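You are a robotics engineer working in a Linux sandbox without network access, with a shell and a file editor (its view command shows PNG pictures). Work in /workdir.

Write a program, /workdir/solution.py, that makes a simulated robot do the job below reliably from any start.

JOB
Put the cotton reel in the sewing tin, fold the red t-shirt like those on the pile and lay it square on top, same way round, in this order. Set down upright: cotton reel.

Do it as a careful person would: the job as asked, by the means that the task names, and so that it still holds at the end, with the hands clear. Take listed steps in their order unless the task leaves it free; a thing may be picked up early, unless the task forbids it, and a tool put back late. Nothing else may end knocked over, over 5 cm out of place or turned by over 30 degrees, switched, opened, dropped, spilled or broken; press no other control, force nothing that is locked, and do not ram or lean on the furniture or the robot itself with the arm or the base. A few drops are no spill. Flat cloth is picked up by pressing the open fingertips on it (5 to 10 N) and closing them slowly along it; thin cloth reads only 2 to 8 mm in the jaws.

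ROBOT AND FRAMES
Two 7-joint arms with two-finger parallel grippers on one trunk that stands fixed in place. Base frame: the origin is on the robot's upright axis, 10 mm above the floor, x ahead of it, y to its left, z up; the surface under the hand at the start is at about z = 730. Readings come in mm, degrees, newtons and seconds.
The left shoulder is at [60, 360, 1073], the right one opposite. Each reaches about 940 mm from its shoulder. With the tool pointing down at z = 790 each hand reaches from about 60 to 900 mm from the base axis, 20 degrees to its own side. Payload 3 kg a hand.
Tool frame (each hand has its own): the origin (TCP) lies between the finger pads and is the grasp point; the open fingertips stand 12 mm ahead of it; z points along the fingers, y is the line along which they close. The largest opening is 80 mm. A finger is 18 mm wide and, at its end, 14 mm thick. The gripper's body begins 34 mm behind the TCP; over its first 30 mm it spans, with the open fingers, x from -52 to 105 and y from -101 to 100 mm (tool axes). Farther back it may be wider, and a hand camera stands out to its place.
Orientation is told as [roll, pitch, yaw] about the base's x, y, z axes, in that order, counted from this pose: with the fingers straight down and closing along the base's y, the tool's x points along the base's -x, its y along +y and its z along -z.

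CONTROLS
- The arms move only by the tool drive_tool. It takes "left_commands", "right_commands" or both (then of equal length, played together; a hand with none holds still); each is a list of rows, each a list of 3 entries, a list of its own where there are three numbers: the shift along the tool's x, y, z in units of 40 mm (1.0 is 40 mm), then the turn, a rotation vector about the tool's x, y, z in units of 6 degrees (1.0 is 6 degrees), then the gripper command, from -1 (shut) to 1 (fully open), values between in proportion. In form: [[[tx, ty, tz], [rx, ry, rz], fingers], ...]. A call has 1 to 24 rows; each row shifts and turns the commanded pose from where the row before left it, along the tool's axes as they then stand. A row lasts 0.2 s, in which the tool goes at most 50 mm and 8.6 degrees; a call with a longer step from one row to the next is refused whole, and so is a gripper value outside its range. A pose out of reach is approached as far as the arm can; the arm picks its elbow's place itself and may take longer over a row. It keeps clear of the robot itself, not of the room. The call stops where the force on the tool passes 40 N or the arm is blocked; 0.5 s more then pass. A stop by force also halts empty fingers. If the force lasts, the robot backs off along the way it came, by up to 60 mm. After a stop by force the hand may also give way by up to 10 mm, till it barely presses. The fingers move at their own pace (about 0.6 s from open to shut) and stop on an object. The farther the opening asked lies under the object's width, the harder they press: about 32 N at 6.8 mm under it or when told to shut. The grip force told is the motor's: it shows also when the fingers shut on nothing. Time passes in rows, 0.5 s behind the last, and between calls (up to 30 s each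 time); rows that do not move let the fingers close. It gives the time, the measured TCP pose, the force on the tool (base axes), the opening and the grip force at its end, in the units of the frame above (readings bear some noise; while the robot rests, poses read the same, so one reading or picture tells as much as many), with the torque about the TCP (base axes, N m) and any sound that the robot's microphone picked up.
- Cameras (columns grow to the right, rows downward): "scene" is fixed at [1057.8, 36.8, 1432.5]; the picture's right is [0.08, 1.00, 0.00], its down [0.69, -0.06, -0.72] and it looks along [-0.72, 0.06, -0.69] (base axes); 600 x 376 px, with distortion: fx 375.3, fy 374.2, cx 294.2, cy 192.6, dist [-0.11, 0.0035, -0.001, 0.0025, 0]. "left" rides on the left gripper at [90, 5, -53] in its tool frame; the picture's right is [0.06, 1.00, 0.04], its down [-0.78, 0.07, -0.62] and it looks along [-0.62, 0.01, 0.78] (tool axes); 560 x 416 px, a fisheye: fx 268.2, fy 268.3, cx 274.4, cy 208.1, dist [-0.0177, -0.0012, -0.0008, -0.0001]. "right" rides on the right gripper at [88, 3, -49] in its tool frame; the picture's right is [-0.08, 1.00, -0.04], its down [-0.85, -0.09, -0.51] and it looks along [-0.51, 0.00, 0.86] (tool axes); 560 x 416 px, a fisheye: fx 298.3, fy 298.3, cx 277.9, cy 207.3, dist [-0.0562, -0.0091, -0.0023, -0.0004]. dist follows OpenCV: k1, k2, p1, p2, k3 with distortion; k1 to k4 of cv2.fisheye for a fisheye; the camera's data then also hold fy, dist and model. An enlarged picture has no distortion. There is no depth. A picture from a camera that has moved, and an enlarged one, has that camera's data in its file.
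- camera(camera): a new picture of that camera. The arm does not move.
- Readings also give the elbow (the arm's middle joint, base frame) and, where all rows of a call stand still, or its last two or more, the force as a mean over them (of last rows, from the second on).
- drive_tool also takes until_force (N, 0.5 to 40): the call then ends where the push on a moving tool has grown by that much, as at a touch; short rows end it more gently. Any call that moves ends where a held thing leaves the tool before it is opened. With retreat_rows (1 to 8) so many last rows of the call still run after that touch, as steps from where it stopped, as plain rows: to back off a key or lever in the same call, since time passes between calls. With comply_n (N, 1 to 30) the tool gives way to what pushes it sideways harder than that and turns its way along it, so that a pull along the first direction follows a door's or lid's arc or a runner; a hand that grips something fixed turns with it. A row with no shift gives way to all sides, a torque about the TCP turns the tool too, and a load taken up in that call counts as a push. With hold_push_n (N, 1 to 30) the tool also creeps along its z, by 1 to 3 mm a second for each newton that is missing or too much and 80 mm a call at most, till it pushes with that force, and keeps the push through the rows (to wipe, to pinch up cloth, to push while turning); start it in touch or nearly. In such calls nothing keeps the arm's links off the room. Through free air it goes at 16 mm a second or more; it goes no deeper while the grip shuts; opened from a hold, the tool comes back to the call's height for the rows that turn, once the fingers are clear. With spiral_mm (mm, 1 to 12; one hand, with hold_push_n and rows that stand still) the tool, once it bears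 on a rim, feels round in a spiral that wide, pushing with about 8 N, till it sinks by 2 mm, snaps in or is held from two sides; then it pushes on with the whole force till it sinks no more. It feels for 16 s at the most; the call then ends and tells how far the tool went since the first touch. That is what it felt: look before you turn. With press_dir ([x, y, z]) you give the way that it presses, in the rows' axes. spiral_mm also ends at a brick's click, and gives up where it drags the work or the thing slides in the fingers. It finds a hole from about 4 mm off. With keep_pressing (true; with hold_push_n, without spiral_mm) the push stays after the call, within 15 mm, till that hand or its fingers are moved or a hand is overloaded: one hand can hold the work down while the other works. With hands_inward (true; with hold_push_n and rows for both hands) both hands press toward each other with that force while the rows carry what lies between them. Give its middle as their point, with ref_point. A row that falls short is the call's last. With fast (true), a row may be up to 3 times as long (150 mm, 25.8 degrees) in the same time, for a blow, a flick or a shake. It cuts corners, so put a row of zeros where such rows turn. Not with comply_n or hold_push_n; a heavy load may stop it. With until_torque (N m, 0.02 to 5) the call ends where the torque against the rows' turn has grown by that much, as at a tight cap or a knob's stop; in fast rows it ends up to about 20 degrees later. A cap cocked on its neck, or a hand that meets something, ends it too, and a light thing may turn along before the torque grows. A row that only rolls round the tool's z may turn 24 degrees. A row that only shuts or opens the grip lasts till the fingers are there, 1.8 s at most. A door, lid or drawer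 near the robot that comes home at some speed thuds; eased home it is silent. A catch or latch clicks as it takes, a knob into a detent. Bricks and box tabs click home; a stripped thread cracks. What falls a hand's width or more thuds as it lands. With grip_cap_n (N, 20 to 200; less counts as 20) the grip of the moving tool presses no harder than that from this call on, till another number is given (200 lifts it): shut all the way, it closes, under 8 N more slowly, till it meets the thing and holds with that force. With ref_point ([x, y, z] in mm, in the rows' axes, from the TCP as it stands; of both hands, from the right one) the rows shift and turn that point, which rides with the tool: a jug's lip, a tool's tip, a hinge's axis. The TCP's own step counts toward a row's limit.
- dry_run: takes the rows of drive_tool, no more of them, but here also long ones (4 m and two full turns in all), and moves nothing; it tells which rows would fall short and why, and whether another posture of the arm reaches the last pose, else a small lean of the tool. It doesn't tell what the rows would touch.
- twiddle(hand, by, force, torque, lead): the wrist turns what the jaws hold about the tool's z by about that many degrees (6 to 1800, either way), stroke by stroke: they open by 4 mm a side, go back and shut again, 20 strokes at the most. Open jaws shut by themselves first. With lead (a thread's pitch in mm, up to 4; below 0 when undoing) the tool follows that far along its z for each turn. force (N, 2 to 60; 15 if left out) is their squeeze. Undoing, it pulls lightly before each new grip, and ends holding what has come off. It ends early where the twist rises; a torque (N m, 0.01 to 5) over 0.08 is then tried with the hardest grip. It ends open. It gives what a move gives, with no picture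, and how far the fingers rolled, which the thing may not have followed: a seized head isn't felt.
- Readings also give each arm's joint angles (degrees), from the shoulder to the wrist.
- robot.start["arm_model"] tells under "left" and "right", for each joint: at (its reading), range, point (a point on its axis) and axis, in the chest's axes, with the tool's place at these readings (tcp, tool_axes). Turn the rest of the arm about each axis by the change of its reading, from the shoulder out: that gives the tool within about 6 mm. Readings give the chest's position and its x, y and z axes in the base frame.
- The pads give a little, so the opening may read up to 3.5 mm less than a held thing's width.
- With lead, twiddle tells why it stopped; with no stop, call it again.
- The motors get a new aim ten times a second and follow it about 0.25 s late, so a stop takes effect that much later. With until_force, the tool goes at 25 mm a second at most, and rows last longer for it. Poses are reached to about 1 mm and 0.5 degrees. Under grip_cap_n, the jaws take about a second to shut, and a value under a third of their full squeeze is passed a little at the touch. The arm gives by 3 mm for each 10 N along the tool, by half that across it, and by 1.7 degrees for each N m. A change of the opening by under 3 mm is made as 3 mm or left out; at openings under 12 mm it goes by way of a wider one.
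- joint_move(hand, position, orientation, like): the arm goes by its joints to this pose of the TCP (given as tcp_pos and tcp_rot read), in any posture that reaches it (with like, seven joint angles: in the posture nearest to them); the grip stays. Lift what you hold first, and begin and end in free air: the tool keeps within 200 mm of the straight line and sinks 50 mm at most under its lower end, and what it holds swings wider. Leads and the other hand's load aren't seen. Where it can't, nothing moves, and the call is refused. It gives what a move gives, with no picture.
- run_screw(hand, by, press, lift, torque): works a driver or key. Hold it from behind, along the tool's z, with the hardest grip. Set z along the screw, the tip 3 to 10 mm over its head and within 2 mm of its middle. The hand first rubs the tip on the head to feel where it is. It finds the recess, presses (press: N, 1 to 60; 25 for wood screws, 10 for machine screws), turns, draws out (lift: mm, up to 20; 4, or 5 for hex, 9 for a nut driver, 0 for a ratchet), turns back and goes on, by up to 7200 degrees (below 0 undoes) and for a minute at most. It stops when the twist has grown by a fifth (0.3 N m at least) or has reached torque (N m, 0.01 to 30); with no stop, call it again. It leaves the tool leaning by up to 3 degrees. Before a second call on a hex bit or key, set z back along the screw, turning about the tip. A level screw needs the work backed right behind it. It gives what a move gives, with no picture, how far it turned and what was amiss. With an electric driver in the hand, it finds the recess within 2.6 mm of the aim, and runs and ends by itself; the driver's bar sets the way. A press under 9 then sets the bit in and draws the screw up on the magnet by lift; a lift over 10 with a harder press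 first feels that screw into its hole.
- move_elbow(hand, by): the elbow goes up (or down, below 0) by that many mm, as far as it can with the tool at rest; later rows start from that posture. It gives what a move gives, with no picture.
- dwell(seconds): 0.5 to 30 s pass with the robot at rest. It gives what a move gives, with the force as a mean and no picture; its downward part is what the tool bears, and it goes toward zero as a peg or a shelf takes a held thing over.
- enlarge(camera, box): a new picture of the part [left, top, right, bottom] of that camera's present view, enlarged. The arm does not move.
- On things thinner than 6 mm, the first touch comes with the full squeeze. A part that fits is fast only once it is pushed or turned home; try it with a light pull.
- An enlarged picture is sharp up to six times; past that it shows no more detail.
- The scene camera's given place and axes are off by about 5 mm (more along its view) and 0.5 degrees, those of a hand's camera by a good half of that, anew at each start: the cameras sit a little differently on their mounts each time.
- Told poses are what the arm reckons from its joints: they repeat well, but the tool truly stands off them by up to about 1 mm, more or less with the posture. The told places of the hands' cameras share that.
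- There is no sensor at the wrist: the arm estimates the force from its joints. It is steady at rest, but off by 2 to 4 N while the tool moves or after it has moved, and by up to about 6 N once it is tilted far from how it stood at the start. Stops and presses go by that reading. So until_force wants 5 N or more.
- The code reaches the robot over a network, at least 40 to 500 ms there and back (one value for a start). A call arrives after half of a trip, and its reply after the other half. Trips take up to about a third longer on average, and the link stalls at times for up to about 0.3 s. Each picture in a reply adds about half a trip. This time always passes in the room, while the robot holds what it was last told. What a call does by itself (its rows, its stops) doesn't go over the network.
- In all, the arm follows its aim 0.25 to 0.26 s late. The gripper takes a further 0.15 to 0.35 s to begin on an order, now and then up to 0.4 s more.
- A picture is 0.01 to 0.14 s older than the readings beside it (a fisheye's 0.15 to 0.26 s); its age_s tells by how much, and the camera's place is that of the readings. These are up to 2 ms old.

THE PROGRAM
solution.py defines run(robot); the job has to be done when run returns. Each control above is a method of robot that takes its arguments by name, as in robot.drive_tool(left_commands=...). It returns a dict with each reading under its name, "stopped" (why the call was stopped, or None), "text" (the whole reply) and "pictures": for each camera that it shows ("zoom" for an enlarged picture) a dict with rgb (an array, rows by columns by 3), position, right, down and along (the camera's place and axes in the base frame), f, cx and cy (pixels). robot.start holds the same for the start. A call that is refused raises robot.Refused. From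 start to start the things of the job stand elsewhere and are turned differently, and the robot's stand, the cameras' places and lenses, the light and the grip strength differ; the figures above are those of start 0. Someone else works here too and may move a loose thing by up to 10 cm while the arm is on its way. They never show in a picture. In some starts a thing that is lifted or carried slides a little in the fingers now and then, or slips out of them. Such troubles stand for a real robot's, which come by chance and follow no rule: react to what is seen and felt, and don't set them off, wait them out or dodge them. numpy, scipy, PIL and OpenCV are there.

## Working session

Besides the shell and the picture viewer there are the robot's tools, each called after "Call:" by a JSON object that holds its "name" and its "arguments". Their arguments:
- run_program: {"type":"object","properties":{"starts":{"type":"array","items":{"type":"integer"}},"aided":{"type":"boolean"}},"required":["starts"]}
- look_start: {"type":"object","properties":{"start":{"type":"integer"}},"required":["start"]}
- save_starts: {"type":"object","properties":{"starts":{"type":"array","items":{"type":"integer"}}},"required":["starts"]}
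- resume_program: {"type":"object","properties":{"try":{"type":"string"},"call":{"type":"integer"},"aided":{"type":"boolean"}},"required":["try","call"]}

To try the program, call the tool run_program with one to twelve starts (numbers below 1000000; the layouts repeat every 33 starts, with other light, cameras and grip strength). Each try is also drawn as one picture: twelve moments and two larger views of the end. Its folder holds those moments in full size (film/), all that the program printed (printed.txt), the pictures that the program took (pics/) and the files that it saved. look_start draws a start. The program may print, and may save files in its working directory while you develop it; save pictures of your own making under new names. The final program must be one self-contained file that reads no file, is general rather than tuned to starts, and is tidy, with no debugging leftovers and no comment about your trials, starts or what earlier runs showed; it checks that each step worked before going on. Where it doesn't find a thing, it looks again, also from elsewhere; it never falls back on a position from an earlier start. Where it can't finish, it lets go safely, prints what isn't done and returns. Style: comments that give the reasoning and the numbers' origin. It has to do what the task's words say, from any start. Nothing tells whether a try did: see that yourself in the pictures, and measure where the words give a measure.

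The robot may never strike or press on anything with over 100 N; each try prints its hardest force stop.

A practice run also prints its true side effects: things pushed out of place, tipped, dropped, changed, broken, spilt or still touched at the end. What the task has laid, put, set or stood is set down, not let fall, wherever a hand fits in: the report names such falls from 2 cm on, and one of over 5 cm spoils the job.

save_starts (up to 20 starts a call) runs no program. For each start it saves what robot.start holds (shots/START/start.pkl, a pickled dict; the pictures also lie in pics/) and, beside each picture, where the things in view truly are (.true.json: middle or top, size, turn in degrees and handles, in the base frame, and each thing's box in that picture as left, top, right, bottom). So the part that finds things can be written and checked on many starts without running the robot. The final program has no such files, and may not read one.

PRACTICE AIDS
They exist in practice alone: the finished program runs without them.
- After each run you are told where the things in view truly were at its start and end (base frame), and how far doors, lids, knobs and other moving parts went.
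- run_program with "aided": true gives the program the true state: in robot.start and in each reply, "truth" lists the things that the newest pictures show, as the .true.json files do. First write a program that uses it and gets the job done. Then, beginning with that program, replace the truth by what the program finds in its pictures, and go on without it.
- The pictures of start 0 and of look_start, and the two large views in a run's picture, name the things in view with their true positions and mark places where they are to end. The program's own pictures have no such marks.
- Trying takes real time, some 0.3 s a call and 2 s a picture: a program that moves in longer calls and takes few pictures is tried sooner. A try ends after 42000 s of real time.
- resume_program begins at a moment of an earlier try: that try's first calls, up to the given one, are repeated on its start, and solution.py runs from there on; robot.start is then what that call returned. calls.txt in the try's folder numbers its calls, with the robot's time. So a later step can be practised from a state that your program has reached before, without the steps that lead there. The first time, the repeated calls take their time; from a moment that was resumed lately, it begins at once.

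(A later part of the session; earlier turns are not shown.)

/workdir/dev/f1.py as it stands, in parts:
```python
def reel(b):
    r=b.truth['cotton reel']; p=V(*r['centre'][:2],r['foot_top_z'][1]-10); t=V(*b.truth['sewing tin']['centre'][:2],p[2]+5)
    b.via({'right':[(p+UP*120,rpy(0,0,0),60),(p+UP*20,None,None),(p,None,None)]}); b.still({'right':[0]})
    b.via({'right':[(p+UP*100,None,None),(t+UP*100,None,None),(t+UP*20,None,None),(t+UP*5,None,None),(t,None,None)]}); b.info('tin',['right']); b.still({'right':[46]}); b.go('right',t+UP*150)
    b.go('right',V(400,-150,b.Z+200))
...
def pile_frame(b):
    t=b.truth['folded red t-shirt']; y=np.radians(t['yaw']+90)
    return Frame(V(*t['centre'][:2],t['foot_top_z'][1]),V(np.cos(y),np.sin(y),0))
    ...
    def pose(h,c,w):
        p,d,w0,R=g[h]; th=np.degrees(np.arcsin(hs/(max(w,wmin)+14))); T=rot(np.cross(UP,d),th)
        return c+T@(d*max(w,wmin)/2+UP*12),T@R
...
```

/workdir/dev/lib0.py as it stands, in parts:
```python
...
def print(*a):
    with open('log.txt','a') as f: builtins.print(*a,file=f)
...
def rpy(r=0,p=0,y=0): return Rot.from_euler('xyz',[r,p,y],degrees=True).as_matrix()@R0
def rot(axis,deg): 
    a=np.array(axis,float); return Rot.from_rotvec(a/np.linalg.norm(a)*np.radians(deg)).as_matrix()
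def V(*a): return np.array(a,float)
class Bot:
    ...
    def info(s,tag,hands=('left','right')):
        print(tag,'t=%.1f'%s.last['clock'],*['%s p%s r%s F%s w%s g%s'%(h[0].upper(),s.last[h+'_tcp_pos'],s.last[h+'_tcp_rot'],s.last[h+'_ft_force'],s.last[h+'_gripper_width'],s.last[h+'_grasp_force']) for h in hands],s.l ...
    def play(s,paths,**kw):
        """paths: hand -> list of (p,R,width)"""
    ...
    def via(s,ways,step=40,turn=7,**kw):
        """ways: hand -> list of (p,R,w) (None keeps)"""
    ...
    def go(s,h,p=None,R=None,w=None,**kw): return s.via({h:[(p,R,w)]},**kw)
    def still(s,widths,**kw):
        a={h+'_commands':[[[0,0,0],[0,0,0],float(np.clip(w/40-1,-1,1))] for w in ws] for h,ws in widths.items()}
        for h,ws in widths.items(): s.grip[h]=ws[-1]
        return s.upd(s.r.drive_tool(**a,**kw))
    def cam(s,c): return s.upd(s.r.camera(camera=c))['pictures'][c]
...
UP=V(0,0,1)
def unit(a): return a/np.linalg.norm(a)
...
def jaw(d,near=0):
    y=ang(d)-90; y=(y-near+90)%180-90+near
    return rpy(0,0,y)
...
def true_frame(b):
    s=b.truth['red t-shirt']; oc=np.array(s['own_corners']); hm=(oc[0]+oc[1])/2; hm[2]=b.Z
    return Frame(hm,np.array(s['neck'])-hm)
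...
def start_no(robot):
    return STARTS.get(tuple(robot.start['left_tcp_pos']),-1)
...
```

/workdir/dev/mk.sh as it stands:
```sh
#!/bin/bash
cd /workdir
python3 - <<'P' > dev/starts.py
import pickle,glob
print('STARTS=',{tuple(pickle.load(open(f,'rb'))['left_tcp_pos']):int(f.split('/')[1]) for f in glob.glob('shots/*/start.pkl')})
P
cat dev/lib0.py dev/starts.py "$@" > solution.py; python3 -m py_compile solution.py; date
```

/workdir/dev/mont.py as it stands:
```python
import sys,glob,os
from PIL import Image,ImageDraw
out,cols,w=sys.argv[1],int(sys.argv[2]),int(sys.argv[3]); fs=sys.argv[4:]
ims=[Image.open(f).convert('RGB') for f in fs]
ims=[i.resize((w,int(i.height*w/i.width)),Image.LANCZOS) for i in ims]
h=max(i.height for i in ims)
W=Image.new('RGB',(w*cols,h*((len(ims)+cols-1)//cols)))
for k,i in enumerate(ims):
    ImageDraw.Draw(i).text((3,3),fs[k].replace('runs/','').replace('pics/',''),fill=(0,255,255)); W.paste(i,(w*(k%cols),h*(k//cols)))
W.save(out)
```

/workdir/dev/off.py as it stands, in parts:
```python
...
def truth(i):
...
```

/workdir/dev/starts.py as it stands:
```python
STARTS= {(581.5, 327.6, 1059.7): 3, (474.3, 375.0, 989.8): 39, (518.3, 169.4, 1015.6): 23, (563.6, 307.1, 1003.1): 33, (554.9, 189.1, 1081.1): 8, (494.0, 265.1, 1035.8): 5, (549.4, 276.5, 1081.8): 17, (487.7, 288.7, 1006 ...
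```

```bash
cd /workdir; cat > dev/e12.py <<'E'
def run(robot):
    b=Bot(robot); t0=time.time()
    b.via({'left':[(V(600,250,1220),rpy(0,22,0),80)],'right':[(V(560,-200,1170),rpy(0,22,0),80)]}); b.cam('left'); b.cam('right'); b.cam('scene')
    pickle.dump(b.truth,open('truth.pkl','wb'))
    b.Z=b.truth['cotton reel']['foot_top_z'][0]; G=pile_frame(b)
    b.via({'left':[(V(500,400,1100),rpy(0,0,0),80)],'right':[(G(70,0,230),rpy(0,22,G.yaw),80)]}); b.cam('right')
    r=b.truth['cotton reel']; p=V(*r['centre'][:2],r['foot_top_z'][1]-10); t=V(*b.truth['sewing tin']['centre'][:2],p[2]+5)
    b.via({'right':[(p+UP*120,rpy(0,0,0),80),(p+UP*60,None,None)]}); b.cam('right'); r2=b.truth['cotton reel']; print('reel',r,r2)
    p=V(*r2['centre'][:2],r2['foot_top_z'][1]-12)
    b.go('right',p,step=20); b.still({'right':[0]}); b.info('grip',['right']); b.cam('right')
    b.via({'right':[(p+UP*100,None,None),(t+UP*100,None,None)]}); b.info('over',['right']); b.cam('right'); print(b.truth['cotton reel'],b.truth['sewing tin_top'])
    t[:2]=b.truth['sewing tin_top']['top'][:2]
    b.via({'right':[(t+UP*80,None,None),(t+UP*20,None,None)]}); b.go('right',t-UP*12,step=4,until_force=6); b.info('down',['right']); print(b.truth['cotton reel']); b.still({'right':[50]}); b.go('right',t+UP*110,w=50); b.cam('right'); print(b.truth['cotton reel'],time.time()-t0)
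E
bash dev/mk.sh dev/f1.py dev/e12.py
```

```text
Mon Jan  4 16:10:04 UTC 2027
```

Call:
{"name": "run_program", "arguments": {"starts": [4,11,17,21,22,24,33,12,38,18], "aided": true}}

```text
start 4: the program ran to its end; ended at 24 s after 18 calls; force stops 0; side effects: none; picture: runs/017_start4/film.png
truly, at the start (base frame, mm): cotton reel middle [476.0, -16.0, 762.0], turned 24.0 degrees; sewing tin top [721.0, -152.0, 742.0], turned -3.0 degrees; red t-shirt middle [545.0, 240.0, 741.0], its own corners (two of the hem, then the upper outer ends) [[331.0, 8.0, 739.0], [254.0, 362.0, 739.0], [613.0, 534.0, 740.0], [667.0, 42.0, 740.0]], the middle of its top edge [763.0, 284.0, 739.0], 100% lying open; sewing tin middle [721.0, -152.0, 762.0], turned -3.0 degrees; folded red t-shirt middle [463.0, -232.0, 789.0], turned -78.0 degrees; folded red t-shirt middle [464.0, -228.0, 769.0], turned -77.0 degrees; folded red t-shirt middle [471.0, -235.0, 748.0], turned -80.0 degrees
truly, at the end (base frame, mm): cotton reel middle [722.0, -152.0, 766.0], turned 23.0 degrees; sewing tin top [721.0, -152.0, 742.0], turned -3.0 degrees; red t-shirt middle [545.0, 240.0, 741.0], its own corners (two of the hem, then the upper outer ends) [[331.0, 8.0, 739.0], [254.0, 362.0, 739.0], [613.0, 534.0, 740.0], [667.0, 42.0, 740.0]], the middle of its top edge [763.0, 284.0, 739.0], 100% lying open; sewing tin middle [721.0, -152.0, 762.0], turned -3.0 degrees; folded red t-shirt middle [463.0, -232.0, 789.0], turned -78.0 degrees; folded red t-shirt middle [464.0, -228.0, 769.0], turned -77.0 degrees; folded red t-shirt middle [471.0, -235.0, 748.0], turned -80.0 degrees

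start 11: the program ran to its end; ended at 23 s after 18 calls; force stops 0; side effects: none; picture: runs/017_start11/film.png
truly, at the start (base frame, mm): cotton reel middle [490.0, -30.0, 770.0], turned 4.0 degrees; sewing tin top [733.0, -248.0, 750.0], turned -58.0 degrees; red t-shirt middle [641.0, 174.0, 749.0], its own corners (two of the hem, then the upper outer ends) [[362.0, 22.0, 748.0], [405.0, 383.0, 748.0], [801.0, 428.0, 748.0], [696.0, -1.0, 779.0]], the middle of its top edge [862.0, 143.0, 748.0], 100% lying open; sewing tin middle [733.0, -248.0, 770.0], turned -58.0 degrees; folded red t-shirt middle [401.0, -245.0, 798.0], turned -97.0 degrees; folded red t-shirt middle [402.0, -241.0, 777.0], turned -96.0 degrees; folded red t-shirt middle [408.0, -249.0, 756.0], turned -98.0 degrees
truly, at the end (base frame, mm): cotton reel middle [733.0, -248.0, 774.0], turned 3.0 degrees; sewing tin top [733.0, -248.0, 750.0], turned -58.0 degrees; red t-shirt middle [641.0, 174.0, 749.0], its own corners (two of the hem, then the upper outer ends) [[362.0, 22.0, 748.0], [405.0, 383.0, 748.0], [801.0, 428.0, 748.0], [696.0, -1.0, 779.0]], the middle of its top edge [862.0, 143.0, 748.0], 100% lying open; sewing tin middle [733.0, -248.0, 770.0], turned -58.0 degrees; folded red t-shirt middle [401.0, -245.0, 798.0], turned -97.0 degrees; folded red t-shirt middle [402.0, -241.0, 777.0], turned -96.0 degrees; folded red t-shirt middle [408.0, -249.0, 756.0], turned -98.0 degrees

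start 17: the program ran to its end; ended at 21 s after 18 calls; force stops 0; side effects: none; picture: runs/017_start17/film.png
truly, at the start (base frame, mm): cotton reel middle [445.0, -20.0, 768.0], turned -9.0 degrees; sewing tin top [795.0, -255.0, 748.0], turned 37.0 degrees; red t-shirt middle [650.0, 170.0, 747.0], its own corners (two of the hem, then the upper outer ends) [[369.0, 27.0, 746.0], [419.0, 387.0, 746.0], [801.0, 304.0, 769.0], [741.0, -114.0, 746.0]], the middle of its top edge [871.0, 145.0, 746.0], 100% lying open; folded red t-shirt middle [415.0, -234.0, 796.0], turned -100.0 degrees; folded red t-shirt middle [417.0, -232.0, 775.0], turned -99.0 degrees; folded red t-shirt middle [419.0, -240.0, 755.0], turned -101.0 degrees; sewing tin middle [795.0, -255.0, 768.0], turned 37.0 degrees
truly, at the end (base frame, mm): cotton reel middle [795.0, -255.0, 772.0], turned -9.0 degrees; sewing tin top [795.0, -255.0, 748.0], turned 37.0 degrees; red t-shirt middle [650.0, 170.0, 747.0], its own corners (two of the hem, then the upper outer ends) [[369.0, 27.0, 746.0], [419.0, 387.0, 746.0], [801.0, 304.0, 769.0], [741.0, -114.0, 746.0]], the middle of its top edge [871.0, 145.0, 746.0], 100% lying open; sewing tin middle [795.0, -255.0, 768.0], turned 37.0 degrees; folded red t-shirt middle [415.0, -234.0, 796.0], turned -100.0 degrees; folded red t-shirt middle [417.0, -232.0, 775.0], turned -99.0 degrees; folded red t-shirt middle [419.0, -240.0, 755.0], turned -101.0 degrees

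start 21: the program ran to its end; ended at 20 s after 18 calls; force stops 0; side effects: none; picture: runs/017_start21/film.png
truly, at the start (base frame, mm): cotton reel middle [325.0, 13.0, 763.0], turned -8.0 degrees; sewing tin top [736.0, -234.0, 743.0], turned -1.0 degrees; red t-shirt middle [612.0, 220.0, 742.0], its own corners (two of the hem, then the upper outer ends) [[513.0, 156.0, 756.0], [358.0, 412.0, 742.0], [750.0, 484.0, 741.0], [719.0, -63.0, 741.0]], the middle of its top edge [830.0, 205.0, 740.0], 98% lying open; folded red t-shirt middle [397.0, -204.0, 791.0], turned -103.0 degrees; folded red t-shirt middle [394.0, -207.0, 770.0], turned -102.0 degrees; folded red t-shirt middle [398.0, -215.0, 749.0], turned -104.0 degrees; sewing tin middle [736.0, -234.0, 764.0], turned -1.0 degrees
truly, at the end (base frame, mm): cotton reel middle [735.0, -235.0, 767.0], turned -8.0 degrees; sewing tin top [736.0, -234.0, 743.0], turned -1.0 degrees; red t-shirt middle [612.0, 220.0, 742.0], its own corners (two of the hem, then the upper outer ends) [[513.0, 156.0, 756.0], [358.0, 412.0, 742.0], [750.0, 484.0, 741.0], [719.0, -63.0, 741.0]], the middle of its top edge [830.0, 205.0, 740.0], 98% lying open; sewing tin middle [736.0, -234.0, 764.0], turned -1.0 degrees; folded red t-shirt middle [397.0, -204.0, 791.0], turned -103.0 degrees; folded red t-shirt middle [394.0, -207.0, 770.0], turned -102.0 degrees; folded red t-shirt middle [398.0, -215.0, 749.0], turned -104.0 degrees

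start 22: the program ran to its end; ended at 21 s after 18 calls; force stops 0; side effects: none; picture: runs/017_start22/film.png
truly, at the start (base frame, mm): cotton reel middle [275.0, -65.0, 761.0], turned -6.0 degrees; sewing tin top [690.0, -250.0, 743.0], turned -36.0 degrees; red t-shirt middle [581.0, 129.0, 741.0], its own corners (two of the hem, then the upper outer ends) [[330.0, -64.0, 740.0], [315.0, 301.0, 741.0], [706.0, 397.0, 740.0], [722.0, -137.0, 741.0]], the middle of its top edge [800.0, 139.0, 740.0], 100% lying open; folded red t-shirt middle [424.0, -286.0, 790.0], turned -95.0 degrees; folded red t-shirt middle [421.0, -288.0, 770.0], turned -94.0 degrees; folded red t-shirt middle [427.0, -296.0, 749.0], turned -97.0 degrees; sewing tin middle [690.0, -250.0, 764.0], turned -36.0 degrees
truly, at the end (base frame, mm): cotton reel middle [690.0, -250.0, 765.0], turned -6.0 degrees; sewing tin top [690.0, -250.0, 743.0], turned -36.0 degrees; red t-shirt middle [581.0, 129.0, 741.0], its own corners (two of the hem, then the upper outer ends) [[330.0, -64.0, 740.0], [315.0, 301.0, 741.0], [706.0, 397.0, 740.0], [722.0, -137.0, 741.0]], the middle of its top edge [800.0, 139.0, 740.0], 100% lying open; sewing tin middle [690.0, -250.0, 764.0], turned -36.0 degrees; folded red t-shirt middle [424.0, -286.0, 790.0], turned -95.0 degrees; folded red t-shirt middle [421.0, -288.0, 770.0], turned -94.0 degrees; folded red t-shirt middle [427.0, -296.0, 749.0], turned -97.0 degrees

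start 24: the program ran to its end; ended at 22 s after 18 calls; force stops 0; side effects: none; picture: runs/017_start24/film.png
truly, at the start (base frame, mm): cotton reel middle [325.0, 26.0, 772.0], turned 42.0 degrees; sewing tin top [732.0, -144.0, 753.0], turned -16.0 degrees; red t-shirt middle [562.0, 278.0, 752.0], its own corners (two of the hem, then the upper outer ends) [[354.0, 39.0, 752.0], [267.0, 394.0, 752.0], [627.0, 570.0, 752.0], [754.0, 48.0, 751.0]], the middle of its top edge [770.0, 327.0, 751.0], 100% lying open; folded red t-shirt middle [498.0, -213.0, 802.0], turned -83.0 degrees; sewing tin middle [732.0, -144.0, 773.0], turned -16.0 degrees; folded red t-shirt middle [495.0, -214.0, 781.0], turned -82.0 degrees; folded red t-shirt middle [502.0, -221.0, 760.0], turned -84.0 degrees
truly, at the end (base frame, mm): cotton reel middle [732.0, -144.0, 776.0], turned 43.0 degrees; sewing tin top [732.0, -144.0, 754.0], turned -16.0 degrees; red t-shirt middle [562.0, 278.0, 752.0], its own corners (two of the hem, then the upper outer ends) [[354.0, 39.0, 752.0], [267.0, 394.0, 752.0], [627.0, 570.0, 752.0], [754.0, 48.0, 751.0]], the middle of its top edge [770.0, 327.0, 751.0], 100% lying open; sewing tin middle [732.0, -144.0, 773.0], turned -16.0 degrees; folded red t-shirt middle [498.0, -213.0, 802.0], turned -83.0 degrees; folded red t-shirt middle [495.0, -214.0, 781.0], turned -82.0 degrees; folded red t-shirt middle [502.0, -221.0, 760.0], turned -84.0 degrees

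start 33: the program ran to its end; ended at 21 s after 18 calls; force stops 0; side effects: none; picture: runs/017_start33/film.png
truly, at the start (base frame, mm): cotton reel middle [302.0, 78.0, 756.0], turned 178.0 degrees; sewing tin top [670.0, -136.0, 735.0], turned -11.0 degrees; red t-shirt middle [649.0, 250.0, 733.0], its own corners (two of the hem, then the upper outer ends) [[392.0, 64.0, 732.0], [387.0, 428.0, 733.0], [772.0, 527.0, 733.0], [781.0, -22.0, 733.0]], the middle of its top edge [873.0, 254.0, 732.0], 100% lying open; folded red t-shirt middle [434.0, -210.0, 782.0], turned -91.0 degrees; folded red t-shirt middle [432.0, -209.0, 761.0], turned -90.0 degrees; sewing tin middle [670.0, -136.0, 757.0], turned -11.0 degrees; folded red t-shirt middle [437.0, -217.0, 741.0], turned -93.0 degrees
truly, at the end (base frame, mm): cotton reel middle [671.0, -137.0, 760.0], turned 179.0 degrees; sewing tin top [670.0, -136.0, 735.0], turned -11.0 degrees; red t-shirt middle [649.0, 250.0, 733.0], its own corners (two of the hem, then the upper outer ends) [[392.0, 64.0, 732.0], [387.0, 428.0, 733.0], [772.0, 527.0, 733.0], [781.0, -22.0, 733.0]], the middle of its top edge [873.0, 254.0, 732.0], 100% lying open; sewing tin middle [670.0, -136.0, 757.0], turned -11.0 degrees; folded red t-shirt middle [434.0, -210.0, 782.0], turned -91.0 degrees; folded red t-shirt middle [432.0, -209.0, 761.0], turned -90.0 degrees; folded red t-shirt middle [437.0, -217.0, 741.0], turned -93.0 degrees

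start 12: the program ran to its end; ended at 27 s after 18 calls; force stops 0; side effects: none; picture: runs/017_start12/film.png
truly, at the start (base frame, mm): cotton reel middle [262.0, -103.0, 757.0], turned -30.0 degrees; sewing tin top [695.0, -387.0, 736.0], turned -37.0 degrees; red t-shirt middle [624.0, 63.0, 735.0], its own corners (two of the hem, then the upper outer ends) [[375.0, -134.0, 734.0], [355.0, 230.0, 735.0], [735.0, 344.0, 735.0], [767.0, -203.0, 735.0]], the middle of its top edge [848.0, 76.0, 734.0], 100% lying open; sewing tin middle [695.0, -387.0, 757.0], turned -37.0 degrees; folded red t-shirt middle [371.0, -388.0, 784.0], turned -101.0 degrees; folded red t-shirt middle [368.0, -389.0, 764.0], turned -100.0 degrees; folded red t-shirt middle [373.0, -398.0, 743.0], turned -102.0 degrees
truly, at the end (base frame, mm): cotton reel middle [694.0, -387.0, 761.0], turned -29.0 degrees; sewing tin top [695.0, -387.0, 736.0], turned -37.0 degrees; red t-shirt middle [624.0, 63.0, 735.0], its own corners (two of the hem, then the upper outer ends) [[375.0, -134.0, 734.0], [355.0, 230.0, 735.0], [735.0, 344.0, 735.0], [767.0, -203.0, 735.0]], the middle of its top edge [848.0, 76.0, 734.0], 100% lying open; sewing tin middle [695.0, -387.0, 757.0], turned -37.0 degrees; folded red t-shirt middle [371.0, -388.0, 784.0], turned -101.0 degrees; folded red t-shirt middle [368.0, -389.0, 764.0], turned -100.0 degrees; folded red t-shirt middle [373.0, -398.0, 743.0], turned -102.0 degrees

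start 38: the program ran to its end; ended at 20 s after 18 calls; force stops 0; side effects: none; picture: runs/017_start38/film.png
truly, at the start (base frame, mm): cotton reel middle [482.0, -18.0, 754.0], turned 27.0 degrees; sewing tin top [814.0, -182.0, 735.0], turned 24.0 degrees; red t-shirt middle [658.0, 271.0, 734.0], its own corners (two of the hem, then the upper outer ends) [[425.0, 56.0, 733.0], [376.0, 417.0, 734.0], [747.0, 560.0, 734.0], [821.0, 17.0, 734.0]], the middle of its top edge [880.0, 302.0, 733.0], 100% lying open; folded red t-shirt middle [529.0, -209.0, 783.0], turned -89.0 degrees; folded red t-shirt middle [527.0, -212.0, 762.0], turned -88.0 degrees; folded red t-shirt middle [533.0, -219.0, 742.0], turned -91.0 degrees; sewing tin middle [814.0, -182.0, 757.0], turned 24.0 degrees
truly, at the end (base frame, mm): cotton reel middle [814.0, -182.0, 758.0], turned 26.0 degrees; sewing tin top [814.0, -182.0, 735.0], turned 24.0 degrees; red t-shirt middle [658.0, 271.0, 734.0], its own corners (two of the hem, then the upper outer ends) [[425.0, 56.0, 733.0], [376.0, 417.0, 734.0], [747.0, 560.0, 734.0], [821.0, 17.0, 734.0]], the middle of its top edge [880.0, 302.0, 733.0], 100% lying open; sewing tin middle [814.0, -182.0, 757.0], turned 24.0 degrees; folded red t-shirt middle [529.0, -209.0, 783.0], turned -89.0 degrees; folded red t-shirt middle [527.0, -212.0, 762.0], turned -88.0 degrees; folded red t-shirt middle [533.0, -219.0, 742.0], turned -91.0 degrees

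start 18: the program ran to its end; ended at 20 s after 18 calls; force stops 0; side effects: none; picture: runs/017_start18/film.png
truly, at the start (base frame, mm): cotton reel middle [282.0, 42.0, 773.0], turned 14.0 degrees; sewing tin top [659.0, -83.0, 754.0], turned 46.0 degrees; red t-shirt middle [515.0, 330.0, 752.0], its own corners (two of the hem, then the upper outer ends) [[269.0, 129.0, 751.0], [242.0, 493.0, 752.0], [621.0, 614.0, 752.0], [662.0, 66.0, 752.0]], the middle of its top edge [738.0, 347.0, 751.0], 100% lying open; sewing tin middle [659.0, -83.0, 775.0], turned 46.0 degrees; folded red t-shirt middle [387.0, -170.0, 801.0], turned -89.0 degrees; folded red t-shirt middle [384.0, -170.0, 781.0], turned -88.0 degrees; folded red t-shirt middle [391.0, -178.0, 760.0], turned -91.0 degrees
truly, at the end (base frame, mm): cotton reel middle [657.0, -83.0, 777.0], turned 14.0 degrees; sewing tin top [659.0, -83.0, 754.0], turned 46.0 degrees; red t-shirt middle [515.0, 330.0, 752.0], its own corners (two of the hem, then the upper outer ends) [[269.0, 129.0, 751.0], [242.0, 493.0, 752.0], [621.0, 614.0, 752.0], [662.0, 66.0, 752.0]], the middle of its top edge [738.0, 347.0, 751.0], 100% lying open; sewing tin middle [659.0, -83.0, 775.0], turned 46.0 degrees; folded red t-shirt middle [387.0, -170.0, 801.0], turned -89.0 degrees; folded red t-shirt middle [384.0, -170.0, 781.0], turned -88.0 degrees; folded red t-shirt middle [391.0, -178.0, 760.0], turned -91.0 degrees
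```

```bash
cd /workdir; grep -h -e SHORT -e '^down' runs/017*/log.txt | cut -c1-170 | head -8; python3 dev/mont.py pics/a.png 3 560 runs/017_start{4,11,17,21,22,24}/pics/002_left.png;  python3 dev/mont.py pics/b.png 6 330 $(for s in 33 12 38 18; do ls runs/017_start$s/pics/*right.png | tail -6; done)
```

```text
SHORT 9 stopped in row 8 (right hand): the force on the tool changed by as much as was asked; the commanded pose now lies on the row's line, as far along as the tool got 
down t=20.0 R p[733.8, -248.0, 787.0] r[-0.2, 0.0, 0.3] F[0.9, 0.3, 1.1] w31.0 g27.4 stopped in row 8 (right hand): the force on the tool changed by as much as was asked;
SHORT 9 stopped in row 9 (right hand): the force on the tool changed by as much as was asked; the commanded pose now lies on the row's line, as far along as the tool got 
down t=23.9 R p[694.9, -386.8, 773.6] r[-0.2, -0.1, -0.1] F[-0.6, 1.0, 1.6] w29.5 g33.5 stopped in row 9 (right hand): the force on the tool changed by as much as was ask
SHORT 9 stopped in row 9 (right hand): the force on the tool changed by as much as was asked; the commanded pose now lies on the row's line, as far along as the tool got 
down t=18.3 R p[795.8, -254.8, 783.6] r[0.2, 0.2, 0.1] F[0.3, 0.0, 1.3] w33.3 g42.6 stopped in row 9 (right hand): the force on the tool changed by as much as was asked; 
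SHORT 9 stopped in row 8 (right hand): the force on the tool changed by as much as was asked; the commanded pose now lies on the row's line, as far along as the tool got 
down t=17.7 R p[659.0, -82.6, 789.0] r[-0.2, -0.1, -0.3] F[1.0, 1.3, 0.7] w33.8 g26.6 stopped in row 8 (right hand): the force on the tool changed by as much as was asked
```

View /workdir/pics/a.png

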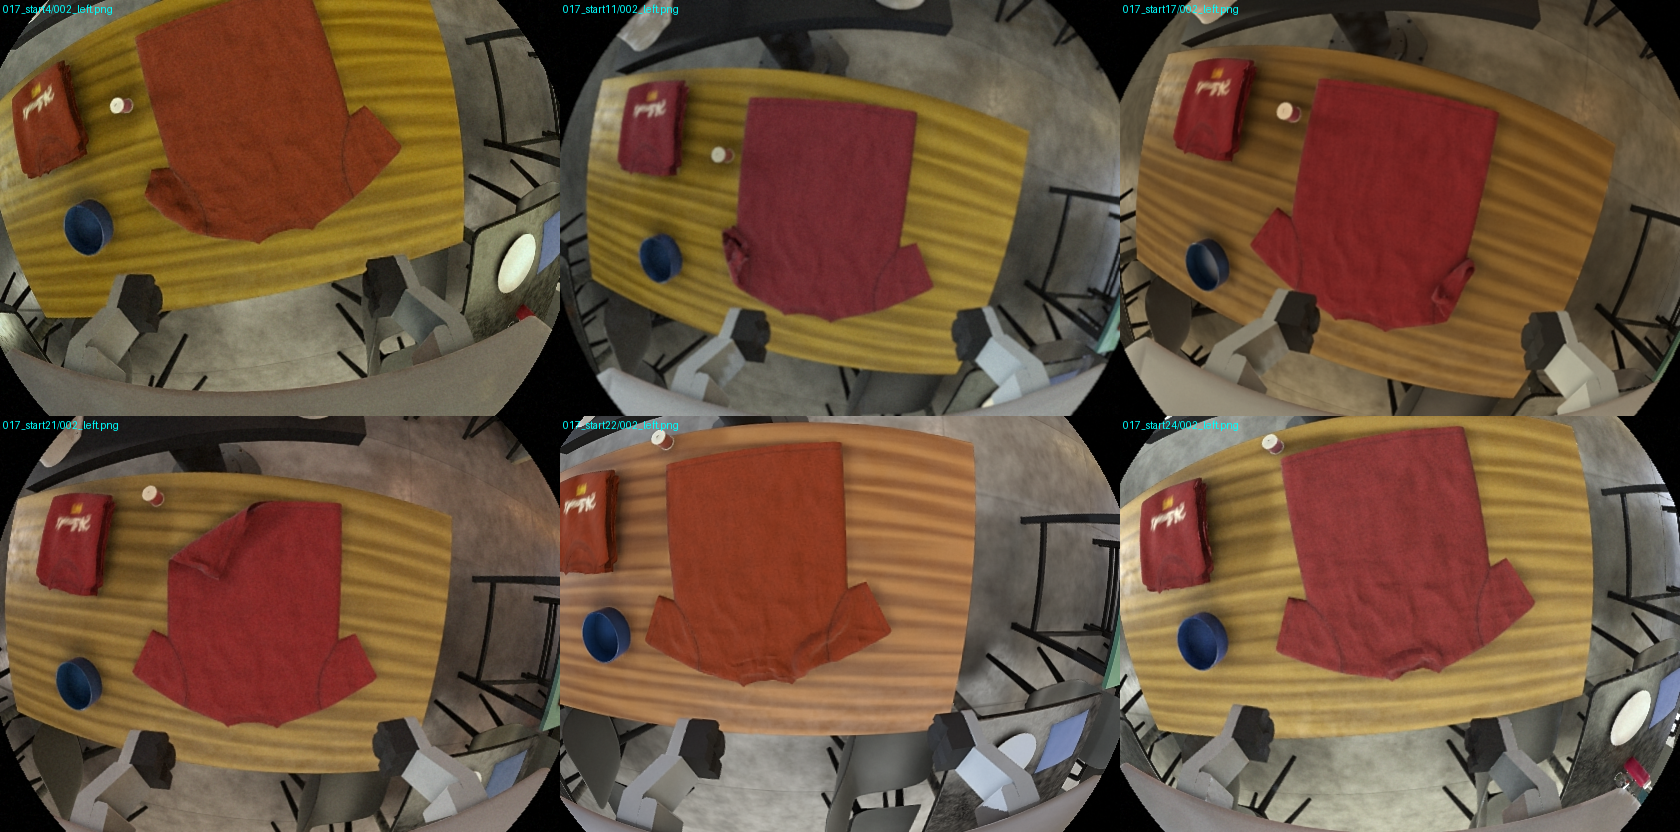

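View /workdir/pics/b.png

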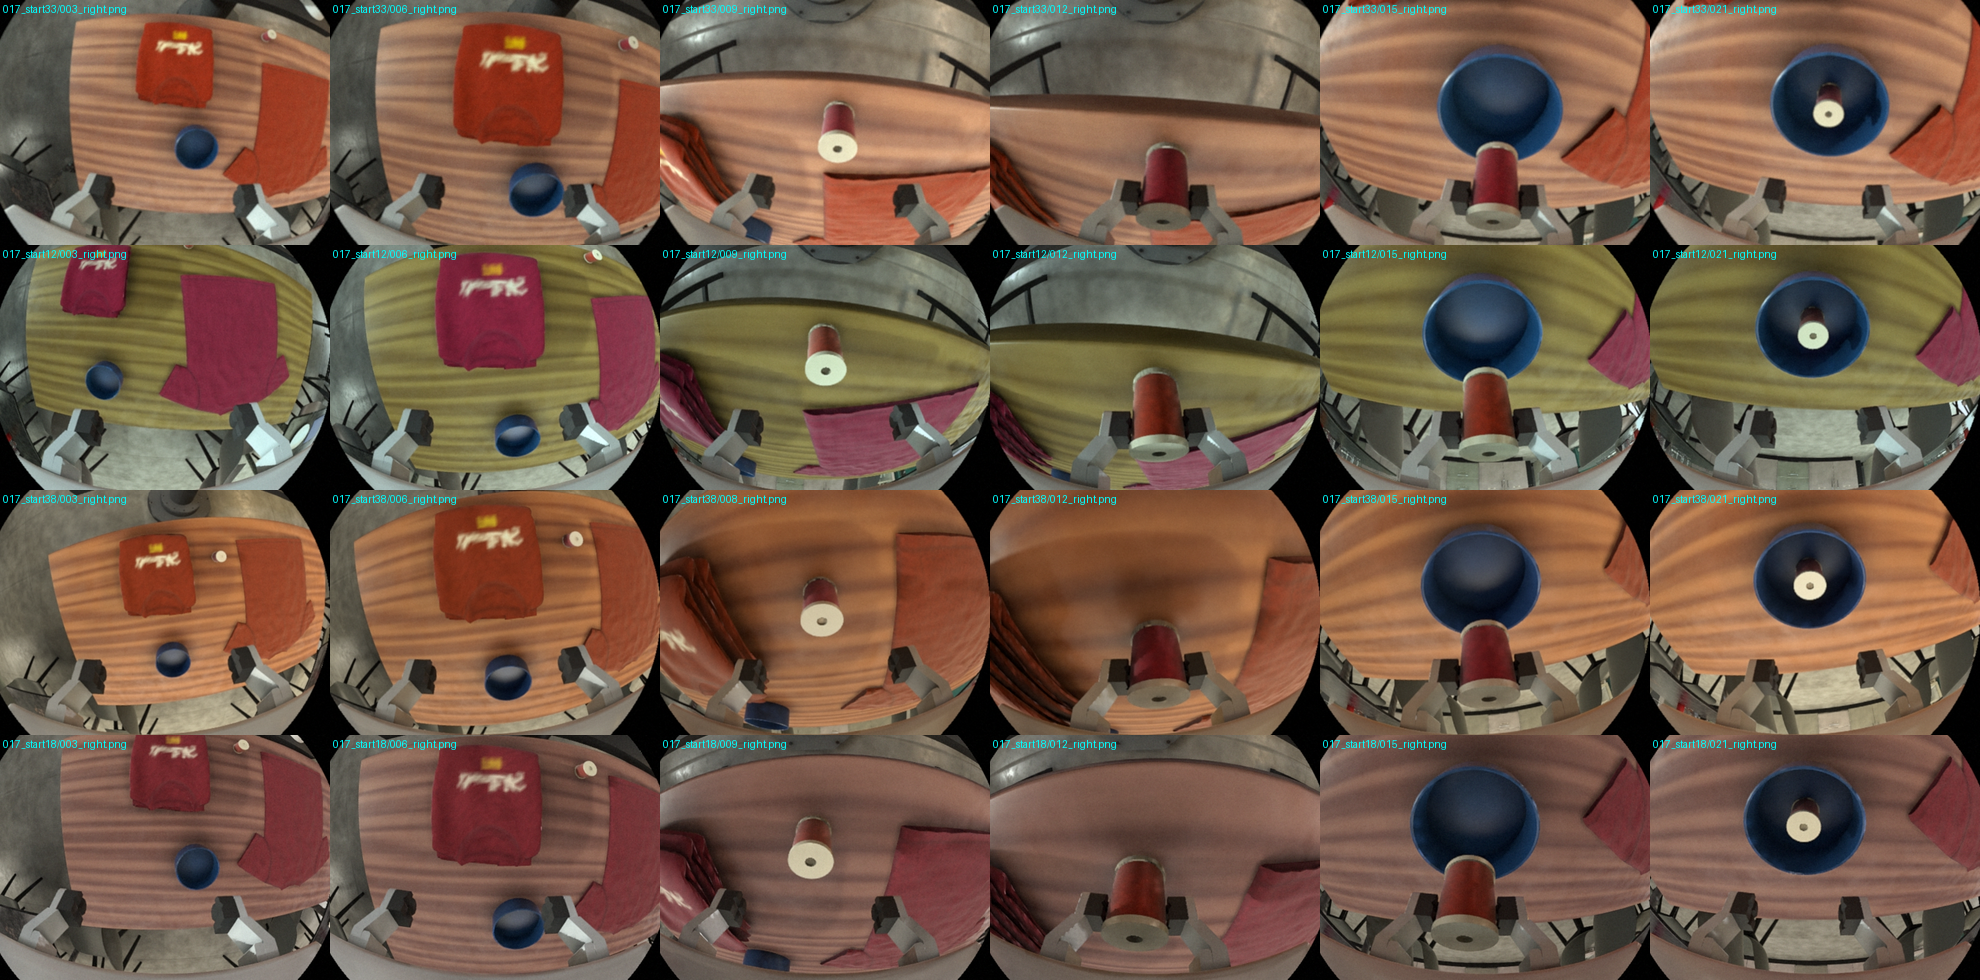

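```bash
cd /workdir; cat > dev/e13.py <<'E'
VAR=[dict(bite=22,w=37),dict(bite=22,w=37,tilt=4),dict(bite=30,w=45),dict(bite=26,w=34,sh=0),dict(bite=34,w=26),dict(bite=44,w=36),dict(bite=22,w=37,tilt=10),dict(bite=15,w=30,tilt=4)]
def trial(b,F,k,pics):
    v=VAR[k]; bite,w=v['bite'],v['w']; sh=v.get('sh',1)
    oc=np.array(b.truth['red t-shirt']['own_corners']); oc[:,2]=b.Z
    sd=unit(F.v*np.cos(.42)-F.u*np.sin(.42)); along=unit(F.u*np.cos(.42)+F.v*np.sin(.42))
    E={'right':oc[0]+F.u*np.random.uniform(12,30),'left':oc[2]-along*np.random.uniform(25,50)}; D={'right':-F.v,'left':sd}; I={'right':0,'left':2}
    E0={'right':F(0,-182),'left':F(387,274)}
    b.via({h:[(E[h]+D[h]*(w/2-bite)+UP*z,rot(np.cross(UP,D[h]),v.get('tilt',0))@jaw(D[h]),w) for z in(45,19+v.get('tilt',0)*.4)] for h in E})
    n=int((w-8)/4.5); ws=list(np.linspace(w,8,n+1)[1:])+[0,0,0]; lag=[w]+ws
    paths={h:[(*b.pose(h),w)]*4+[(b.pose(h)[0]-D[h]*sh*(w-max(l,3))/2,b.pose(h)[1],x) for x,l in zip(ws,lag)] for h in E}
    b.play(paths,hold_push_n=7)
    r0=dict(b.last)
    if pics: b.cam('right')
    P={h:b.pose(h)[0] for h in E}
    b.via({h:[(P[h]+UP*50-D[h]*15,None,0)] for h in E},step=20); b.cam('right' if pics else 'left'); o2=np.array(b.truth['red t-shirt']['own_corners'])
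    print('T',k,*['%s z%.1f w%.1f %.1f g%.0f corner %s'%(h[0],r0[h+'_tcp_pos'][2]-b.Z,r0[h+'_gripper_width'],b.last[h+'_gripper_width'],b.last[h+'_grasp_force'],[int((o2[I[h]]-b.pose(h)[0])@D[h]),int(o2[I[h]][2]-b.pose(h)[0][2])]) for h in E])
    back={h:P[h]+D[h]*(4+max(0,(E0[h]-oc[I[h]])@D[h]))+UP*8 for h in E}
    b.via({h:[(back[h],None,0)]+[(None,None,50)]*4+[(back[h]+D[h]*25,None,None),(back[h]+D[h]*45+UP*25,None,None)] for h in E},step=25); b.cam('left')
    o3=np.array(b.truth['red t-shirt']['own_corners']); print('  after',*[[int((o3[I[h]]-oc[I[h]])@D[h]),int(o3[I[h]][2]-b.Z)] for h in E])
def run(robot):
    b=Bot(robot); t0=time.time(); n=start_no(robot); np.random.seed(n)
    b.Z=b.truth['cotton reel']['foot_top_z'][0]
    reel(b); F=true_frame(b)
    for i,k in enumerate(list(np.random.permutation(8))+list(np.random.permutation(8))): trial(b,F,k,i<8)
    print(time.time()-t0)
E
bash dev/mk.sh dev/f1.py dev/e13.py
```

```text
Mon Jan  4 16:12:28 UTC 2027
```

Call:
{"name": "run_program", "arguments": {"starts": [0,1,8,30,35,25], "aided": true}}

```text
start 0: the program ran to its end; ended at 185 s after 110 calls; force stops 0; side effects: none; picture: runs/018_start0/film.png
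truly, at the start (base frame, mm): cotton reel middle [302.0, 78.0, 756.0], turned 178.0 degrees; sewing tin top [670.0, -136.0, 735.0], turned -11.0 degrees; red t-shirt middle [649.0, 250.0, 733.0], its own corners (two of the hem, then the upper outer ends) [[392.0, 64.0, 732.0], [387.0, 428.0, 733.0], [772.0, 527.0, 733.0], [781.0, -22.0, 733.0]], the middle of its top edge [873.0, 254.0, 732.0], 100% lying open; sewing tin middle [670.0, -136.0, 757.0], turned -11.0 degrees; folded red t-shirt middle [434.0, -210.0, 782.0], turned -91.0 degrees; folded red t-shirt middle [432.0, -209.0, 761.0], turned -90.0 degrees; folded red t-shirt middle [437.0, -217.0, 741.0], turned -93.0 degrees
truly, at the end (base frame, mm): cotton reel middle [670.0, -137.0, 760.0], turned 179.0 degrees; sewing tin top [670.0, -136.0, 735.0], turned -11.0 degrees; red t-shirt middle [624.0, 258.0, 734.0], its own corners (two of the hem, then the upper outer ends) [[430.0, 56.0, 732.0], [345.0, 363.0, 743.0], [680.0, 536.0, 731.0], [794.0, 18.0, 733.0]], the middle of its top edge [836.0, 306.0, 732.0], 97% lying open; folded red t-shirt middle [432.0, -209.0, 761.0], turned -90.0 degrees; folded red t-shirt middle [434.0, -210.0, 782.0], turned -91.0 degrees; folded red t-shirt middle [437.0, -217.0, 741.0], turned -93.0 degrees; sewing tin middle [670.0, -136.0, 757.0], turned -11.0 degrees

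start 1: the program ran to its end; ended at 226 s after 110 calls; force stops 0; side effects: none; picture: runs/018_start1/film.png
truly, at the start (base frame, mm): cotton reel middle [342.0, -21.0, 769.0], turned 152.0 degrees; sewing tin top [673.0, -219.0, 749.0], turned -19.0 degrees; red t-shirt middle [579.0, 242.0, 747.0], its own corners (two of the hem, then the upper outer ends) [[337.0, 36.0, 747.0], [303.0, 399.0, 748.0], [680.0, 527.0, 748.0], [730.0, -20.0, 748.0]], the middle of its top edge [802.0, 262.0, 747.0], 100% lying open; folded red t-shirt middle [440.0, -224.0, 797.0], turned -80.0 degrees; folded red t-shirt middle [441.0, -219.0, 776.0], turned -79.0 degrees; sewing tin middle [673.0, -219.0, 770.0], turned -19.0 degrees; folded red t-shirt middle [449.0, -226.0, 755.0], turned -82.0 degrees
truly, at the end (base frame, mm): cotton reel middle [674.0, -220.0, 773.0], turned 152.0 degrees; sewing tin top [673.0, -219.0, 749.0], turned -19.0 degrees; red t-shirt middle [564.0, 264.0, 749.0], its own corners (two of the hem, then the upper outer ends) [[372.0, 53.0, 747.0], [292.0, 353.0, 758.0], [601.0, 549.0, 754.0], [741.0, 34.0, 748.0]], the middle of its top edge [770.0, 323.0, 747.0], 94% lying open; folded red t-shirt middle [441.0, -219.0, 776.0], turned -79.0 degrees; folded red t-shirt middle [440.0, -224.0, 797.0], turned -80.0 degrees; folded red t-shirt middle [449.0, -226.0, 755.0], turned -82.0 degrees; sewing tin middle [673.0, -219.0, 770.0], turned -19.0 degrees

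start 8: the program ran to its end; ended at 225 s after 110 calls; force stops 0; side effects: none; picture: runs/018_start8/film.png
truly, at the start (base frame, mm): cotton reel middle [448.0, -93.0, 762.0], turned 12.0 degrees; sewing tin top [796.0, -247.0, 743.0], turned 5.0 degrees; red t-shirt middle [593.0, 208.0, 741.0], its own corners (two of the hem, then the upper outer ends) [[333.0, 27.0, 741.0], [334.0, 391.0, 742.0], [721.0, 482.0, 742.0], [719.0, -67.0, 742.0]], the middle of its top edge [817.0, 208.0, 741.0], 100% lying open; folded red t-shirt middle [452.0, -284.0, 791.0], turned -89.0 degrees; folded red t-shirt middle [453.0, -280.0, 770.0], turned -88.0 degrees; folded red t-shirt middle [459.0, -288.0, 749.0], turned -91.0 degrees; sewing tin middle [796.0, -247.0, 766.0], turned 5.0 degrees
truly, at the end (base frame, mm): cotton reel middle [795.0, -246.0, 766.0], turned 12.0 degrees; red t-shirt middle [578.0, 215.0, 742.0], its own corners (two of the hem, then the upper outer ends) [[379.0, -12.0, 741.0], [313.0, 329.0, 742.0], [654.0, 500.0, 749.0], [722.0, -30.0, 740.0]], the middle of its top edge [789.0, 253.0, 741.0], 93% lying open; folded red t-shirt middle [453.0, -280.0, 770.0], turned -88.0 degrees; folded red t-shirt middle [452.0, -284.0, 791.0], turned -89.0 degrees; folded red t-shirt middle [459.0, -288.0, 749.0], turned -91.0 degrees

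start 30: the program ran to its end; ended at 177 s after 110 calls; force stops 0; side effects: none; picture: runs/018_start30/film.png
truly, at the start (base frame, mm): cotton reel middle [338.0, -13.0, 753.0], turned -4.0 degrees; sewing tin top [675.0, -182.0, 734.0], turned 41.0 degrees; red t-shirt middle [600.0, 243.0, 733.0], its own corners (two of the hem, then the upper outer ends) [[334.0, 69.0, 732.0], [347.0, 434.0, 733.0], [736.0, 513.0, 733.0], [718.0, -36.0, 733.0]], the middle of its top edge [824.0, 235.0, 732.0], 100% lying open; sewing tin middle [675.0, -182.0, 755.0], turned 41.0 degrees; folded red t-shirt middle [392.0, -238.0, 782.0], turned -95.0 degrees; folded red t-shirt middle [394.0, -236.0, 761.0], turned -93.0 degrees; folded red t-shirt middle [397.0, -244.0, 741.0], turned -96.0 degrees
truly, at the end (base frame, mm): cotton reel middle [676.0, -181.0, 757.0], turned -3.0 degrees; sewing tin top [675.0, -182.0, 734.0], turned 41.0 degrees; red t-shirt middle [580.0, 260.0, 733.0], its own corners (two of the hem, then the upper outer ends) [[348.0, 61.0, 739.0], [308.0, 397.0, 743.0], [665.0, 540.0, 742.0], [730.0, 5.0, 733.0]], the middle of its top edge [799.0, 287.0, 732.0], 100% lying open; folded red t-shirt middle [394.0, -236.0, 761.0], turned -93.0 degrees; folded red t-shirt middle [392.0, -238.0, 782.0], turned -95.0 degrees; folded red t-shirt middle [397.0, -244.0, 741.0], turned -96.0 degrees; sewing tin middle [675.0, -182.0, 755.0], turned 41.0 degrees

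start 35: the program ran to its end; ended at 174 s after 110 calls; force stops 0; side effects: none; picture: runs/018_start35/film.png
truly, at the start (base frame, mm): cotton reel middle [467.0, -39.0, 757.0], turned 13.0 degrees; sewing tin top [766.0, -201.0, 738.0], turned 34.0 degrees; red t-shirt middle [571.0, 245.0, 737.0], its own corners (two of the hem, then the upper outer ends) [[368.0, 1.0, 736.0], [272.0, 352.0, 737.0], [621.0, 543.0, 737.0], [766.0, 14.0, 737.0]], the middle of its top edge [787.0, 304.0, 736.0], 100% lying open; folded red t-shirt middle [491.0, -264.0, 786.0], turned -76.0 degrees; folded red t-shirt middle [491.0, -259.0, 765.0], turned -74.0 degrees; folded red t-shirt middle [500.0, -265.0, 745.0], turned -77.0 degrees; sewing tin middle [766.0, -201.0, 757.0], turned 34.0 degrees
truly, at the end (base frame, mm): cotton reel middle [766.0, -202.0, 760.0], turned 13.0 degrees; sewing tin top [766.0, -201.0, 738.0], turned 34.0 degrees; red t-shirt middle [550.0, 262.0, 737.0], its own corners (two of the hem, then the upper outer ends) [[404.0, -7.0, 740.0], [253.0, 302.0, 747.0], [545.0, 556.0, 749.0], [772.0, 70.0, 737.0]], the middle of its top edge [746.0, 359.0, 736.0], 99% lying open; folded red t-shirt middle [491.0, -259.0, 765.0], turned -74.0 degrees; folded red t-shirt middle [491.0, -264.0, 786.0], turned -76.0 degrees; folded red t-shirt middle [500.0, -265.0, 745.0], turned -77.0 degrees; sewing tin middle [766.0, -201.0, 757.0], turned 34.0 degrees

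start 25: the program ran to its end; ended at 199 s after 110 calls; force stops 0; side effects: none; picture: runs/018_start25/film.png
truly, at the start (base frame, mm): cotton reel middle [385.0, -105.0, 769.0], turned 5.0 degrees; sewing tin top [766.0, -247.0, 750.0], turned 14.0 degrees; red t-shirt middle [617.0, 180.0, 748.0], its own corners (two of the hem, then the upper outer ends) [[369.0, -18.0, 747.0], [346.0, 346.0, 748.0], [727.0, 462.0, 748.0], [760.0, -86.0, 748.0]], the middle of its top edge [840.0, 194.0, 747.0], 100% lying open; folded red t-shirt middle [485.0, -293.0, 797.0], turned -91.0 degrees; folded red t-shirt middle [485.0, -292.0, 776.0], turned -90.0 degrees; folded red t-shirt middle [488.0, -300.0, 756.0], turned -93.0 degrees; sewing tin middle [766.0, -247.0, 772.0], turned 14.0 degrees
truly, at the end (base frame, mm): cotton reel middle [766.0, -245.0, 774.0], turned 5.0 degrees; sewing tin top [766.0, -247.0, 750.0], turned 14.0 degrees; red t-shirt middle [599.0, 195.0, 749.0], its own corners (two of the hem, then the upper outer ends) [[400.0, -29.0, 747.0], [315.0, 271.0, 761.0], [640.0, 485.0, 749.0], [786.0, -34.0, 749.0]], the middle of its top edge [809.0, 256.0, 747.0], 100% lying open; folded red t-shirt middle [485.0, -292.0, 776.0], turned -90.0 degrees; folded red t-shirt middle [485.0, -293.0, 797.0], turned -91.0 degrees; folded red t-shirt middle [488.0, -300.0, 756.0], turned -93.0 degrees; sewing tin middle [766.0, -247.0, 772.0], turned 14.0 degrees
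```

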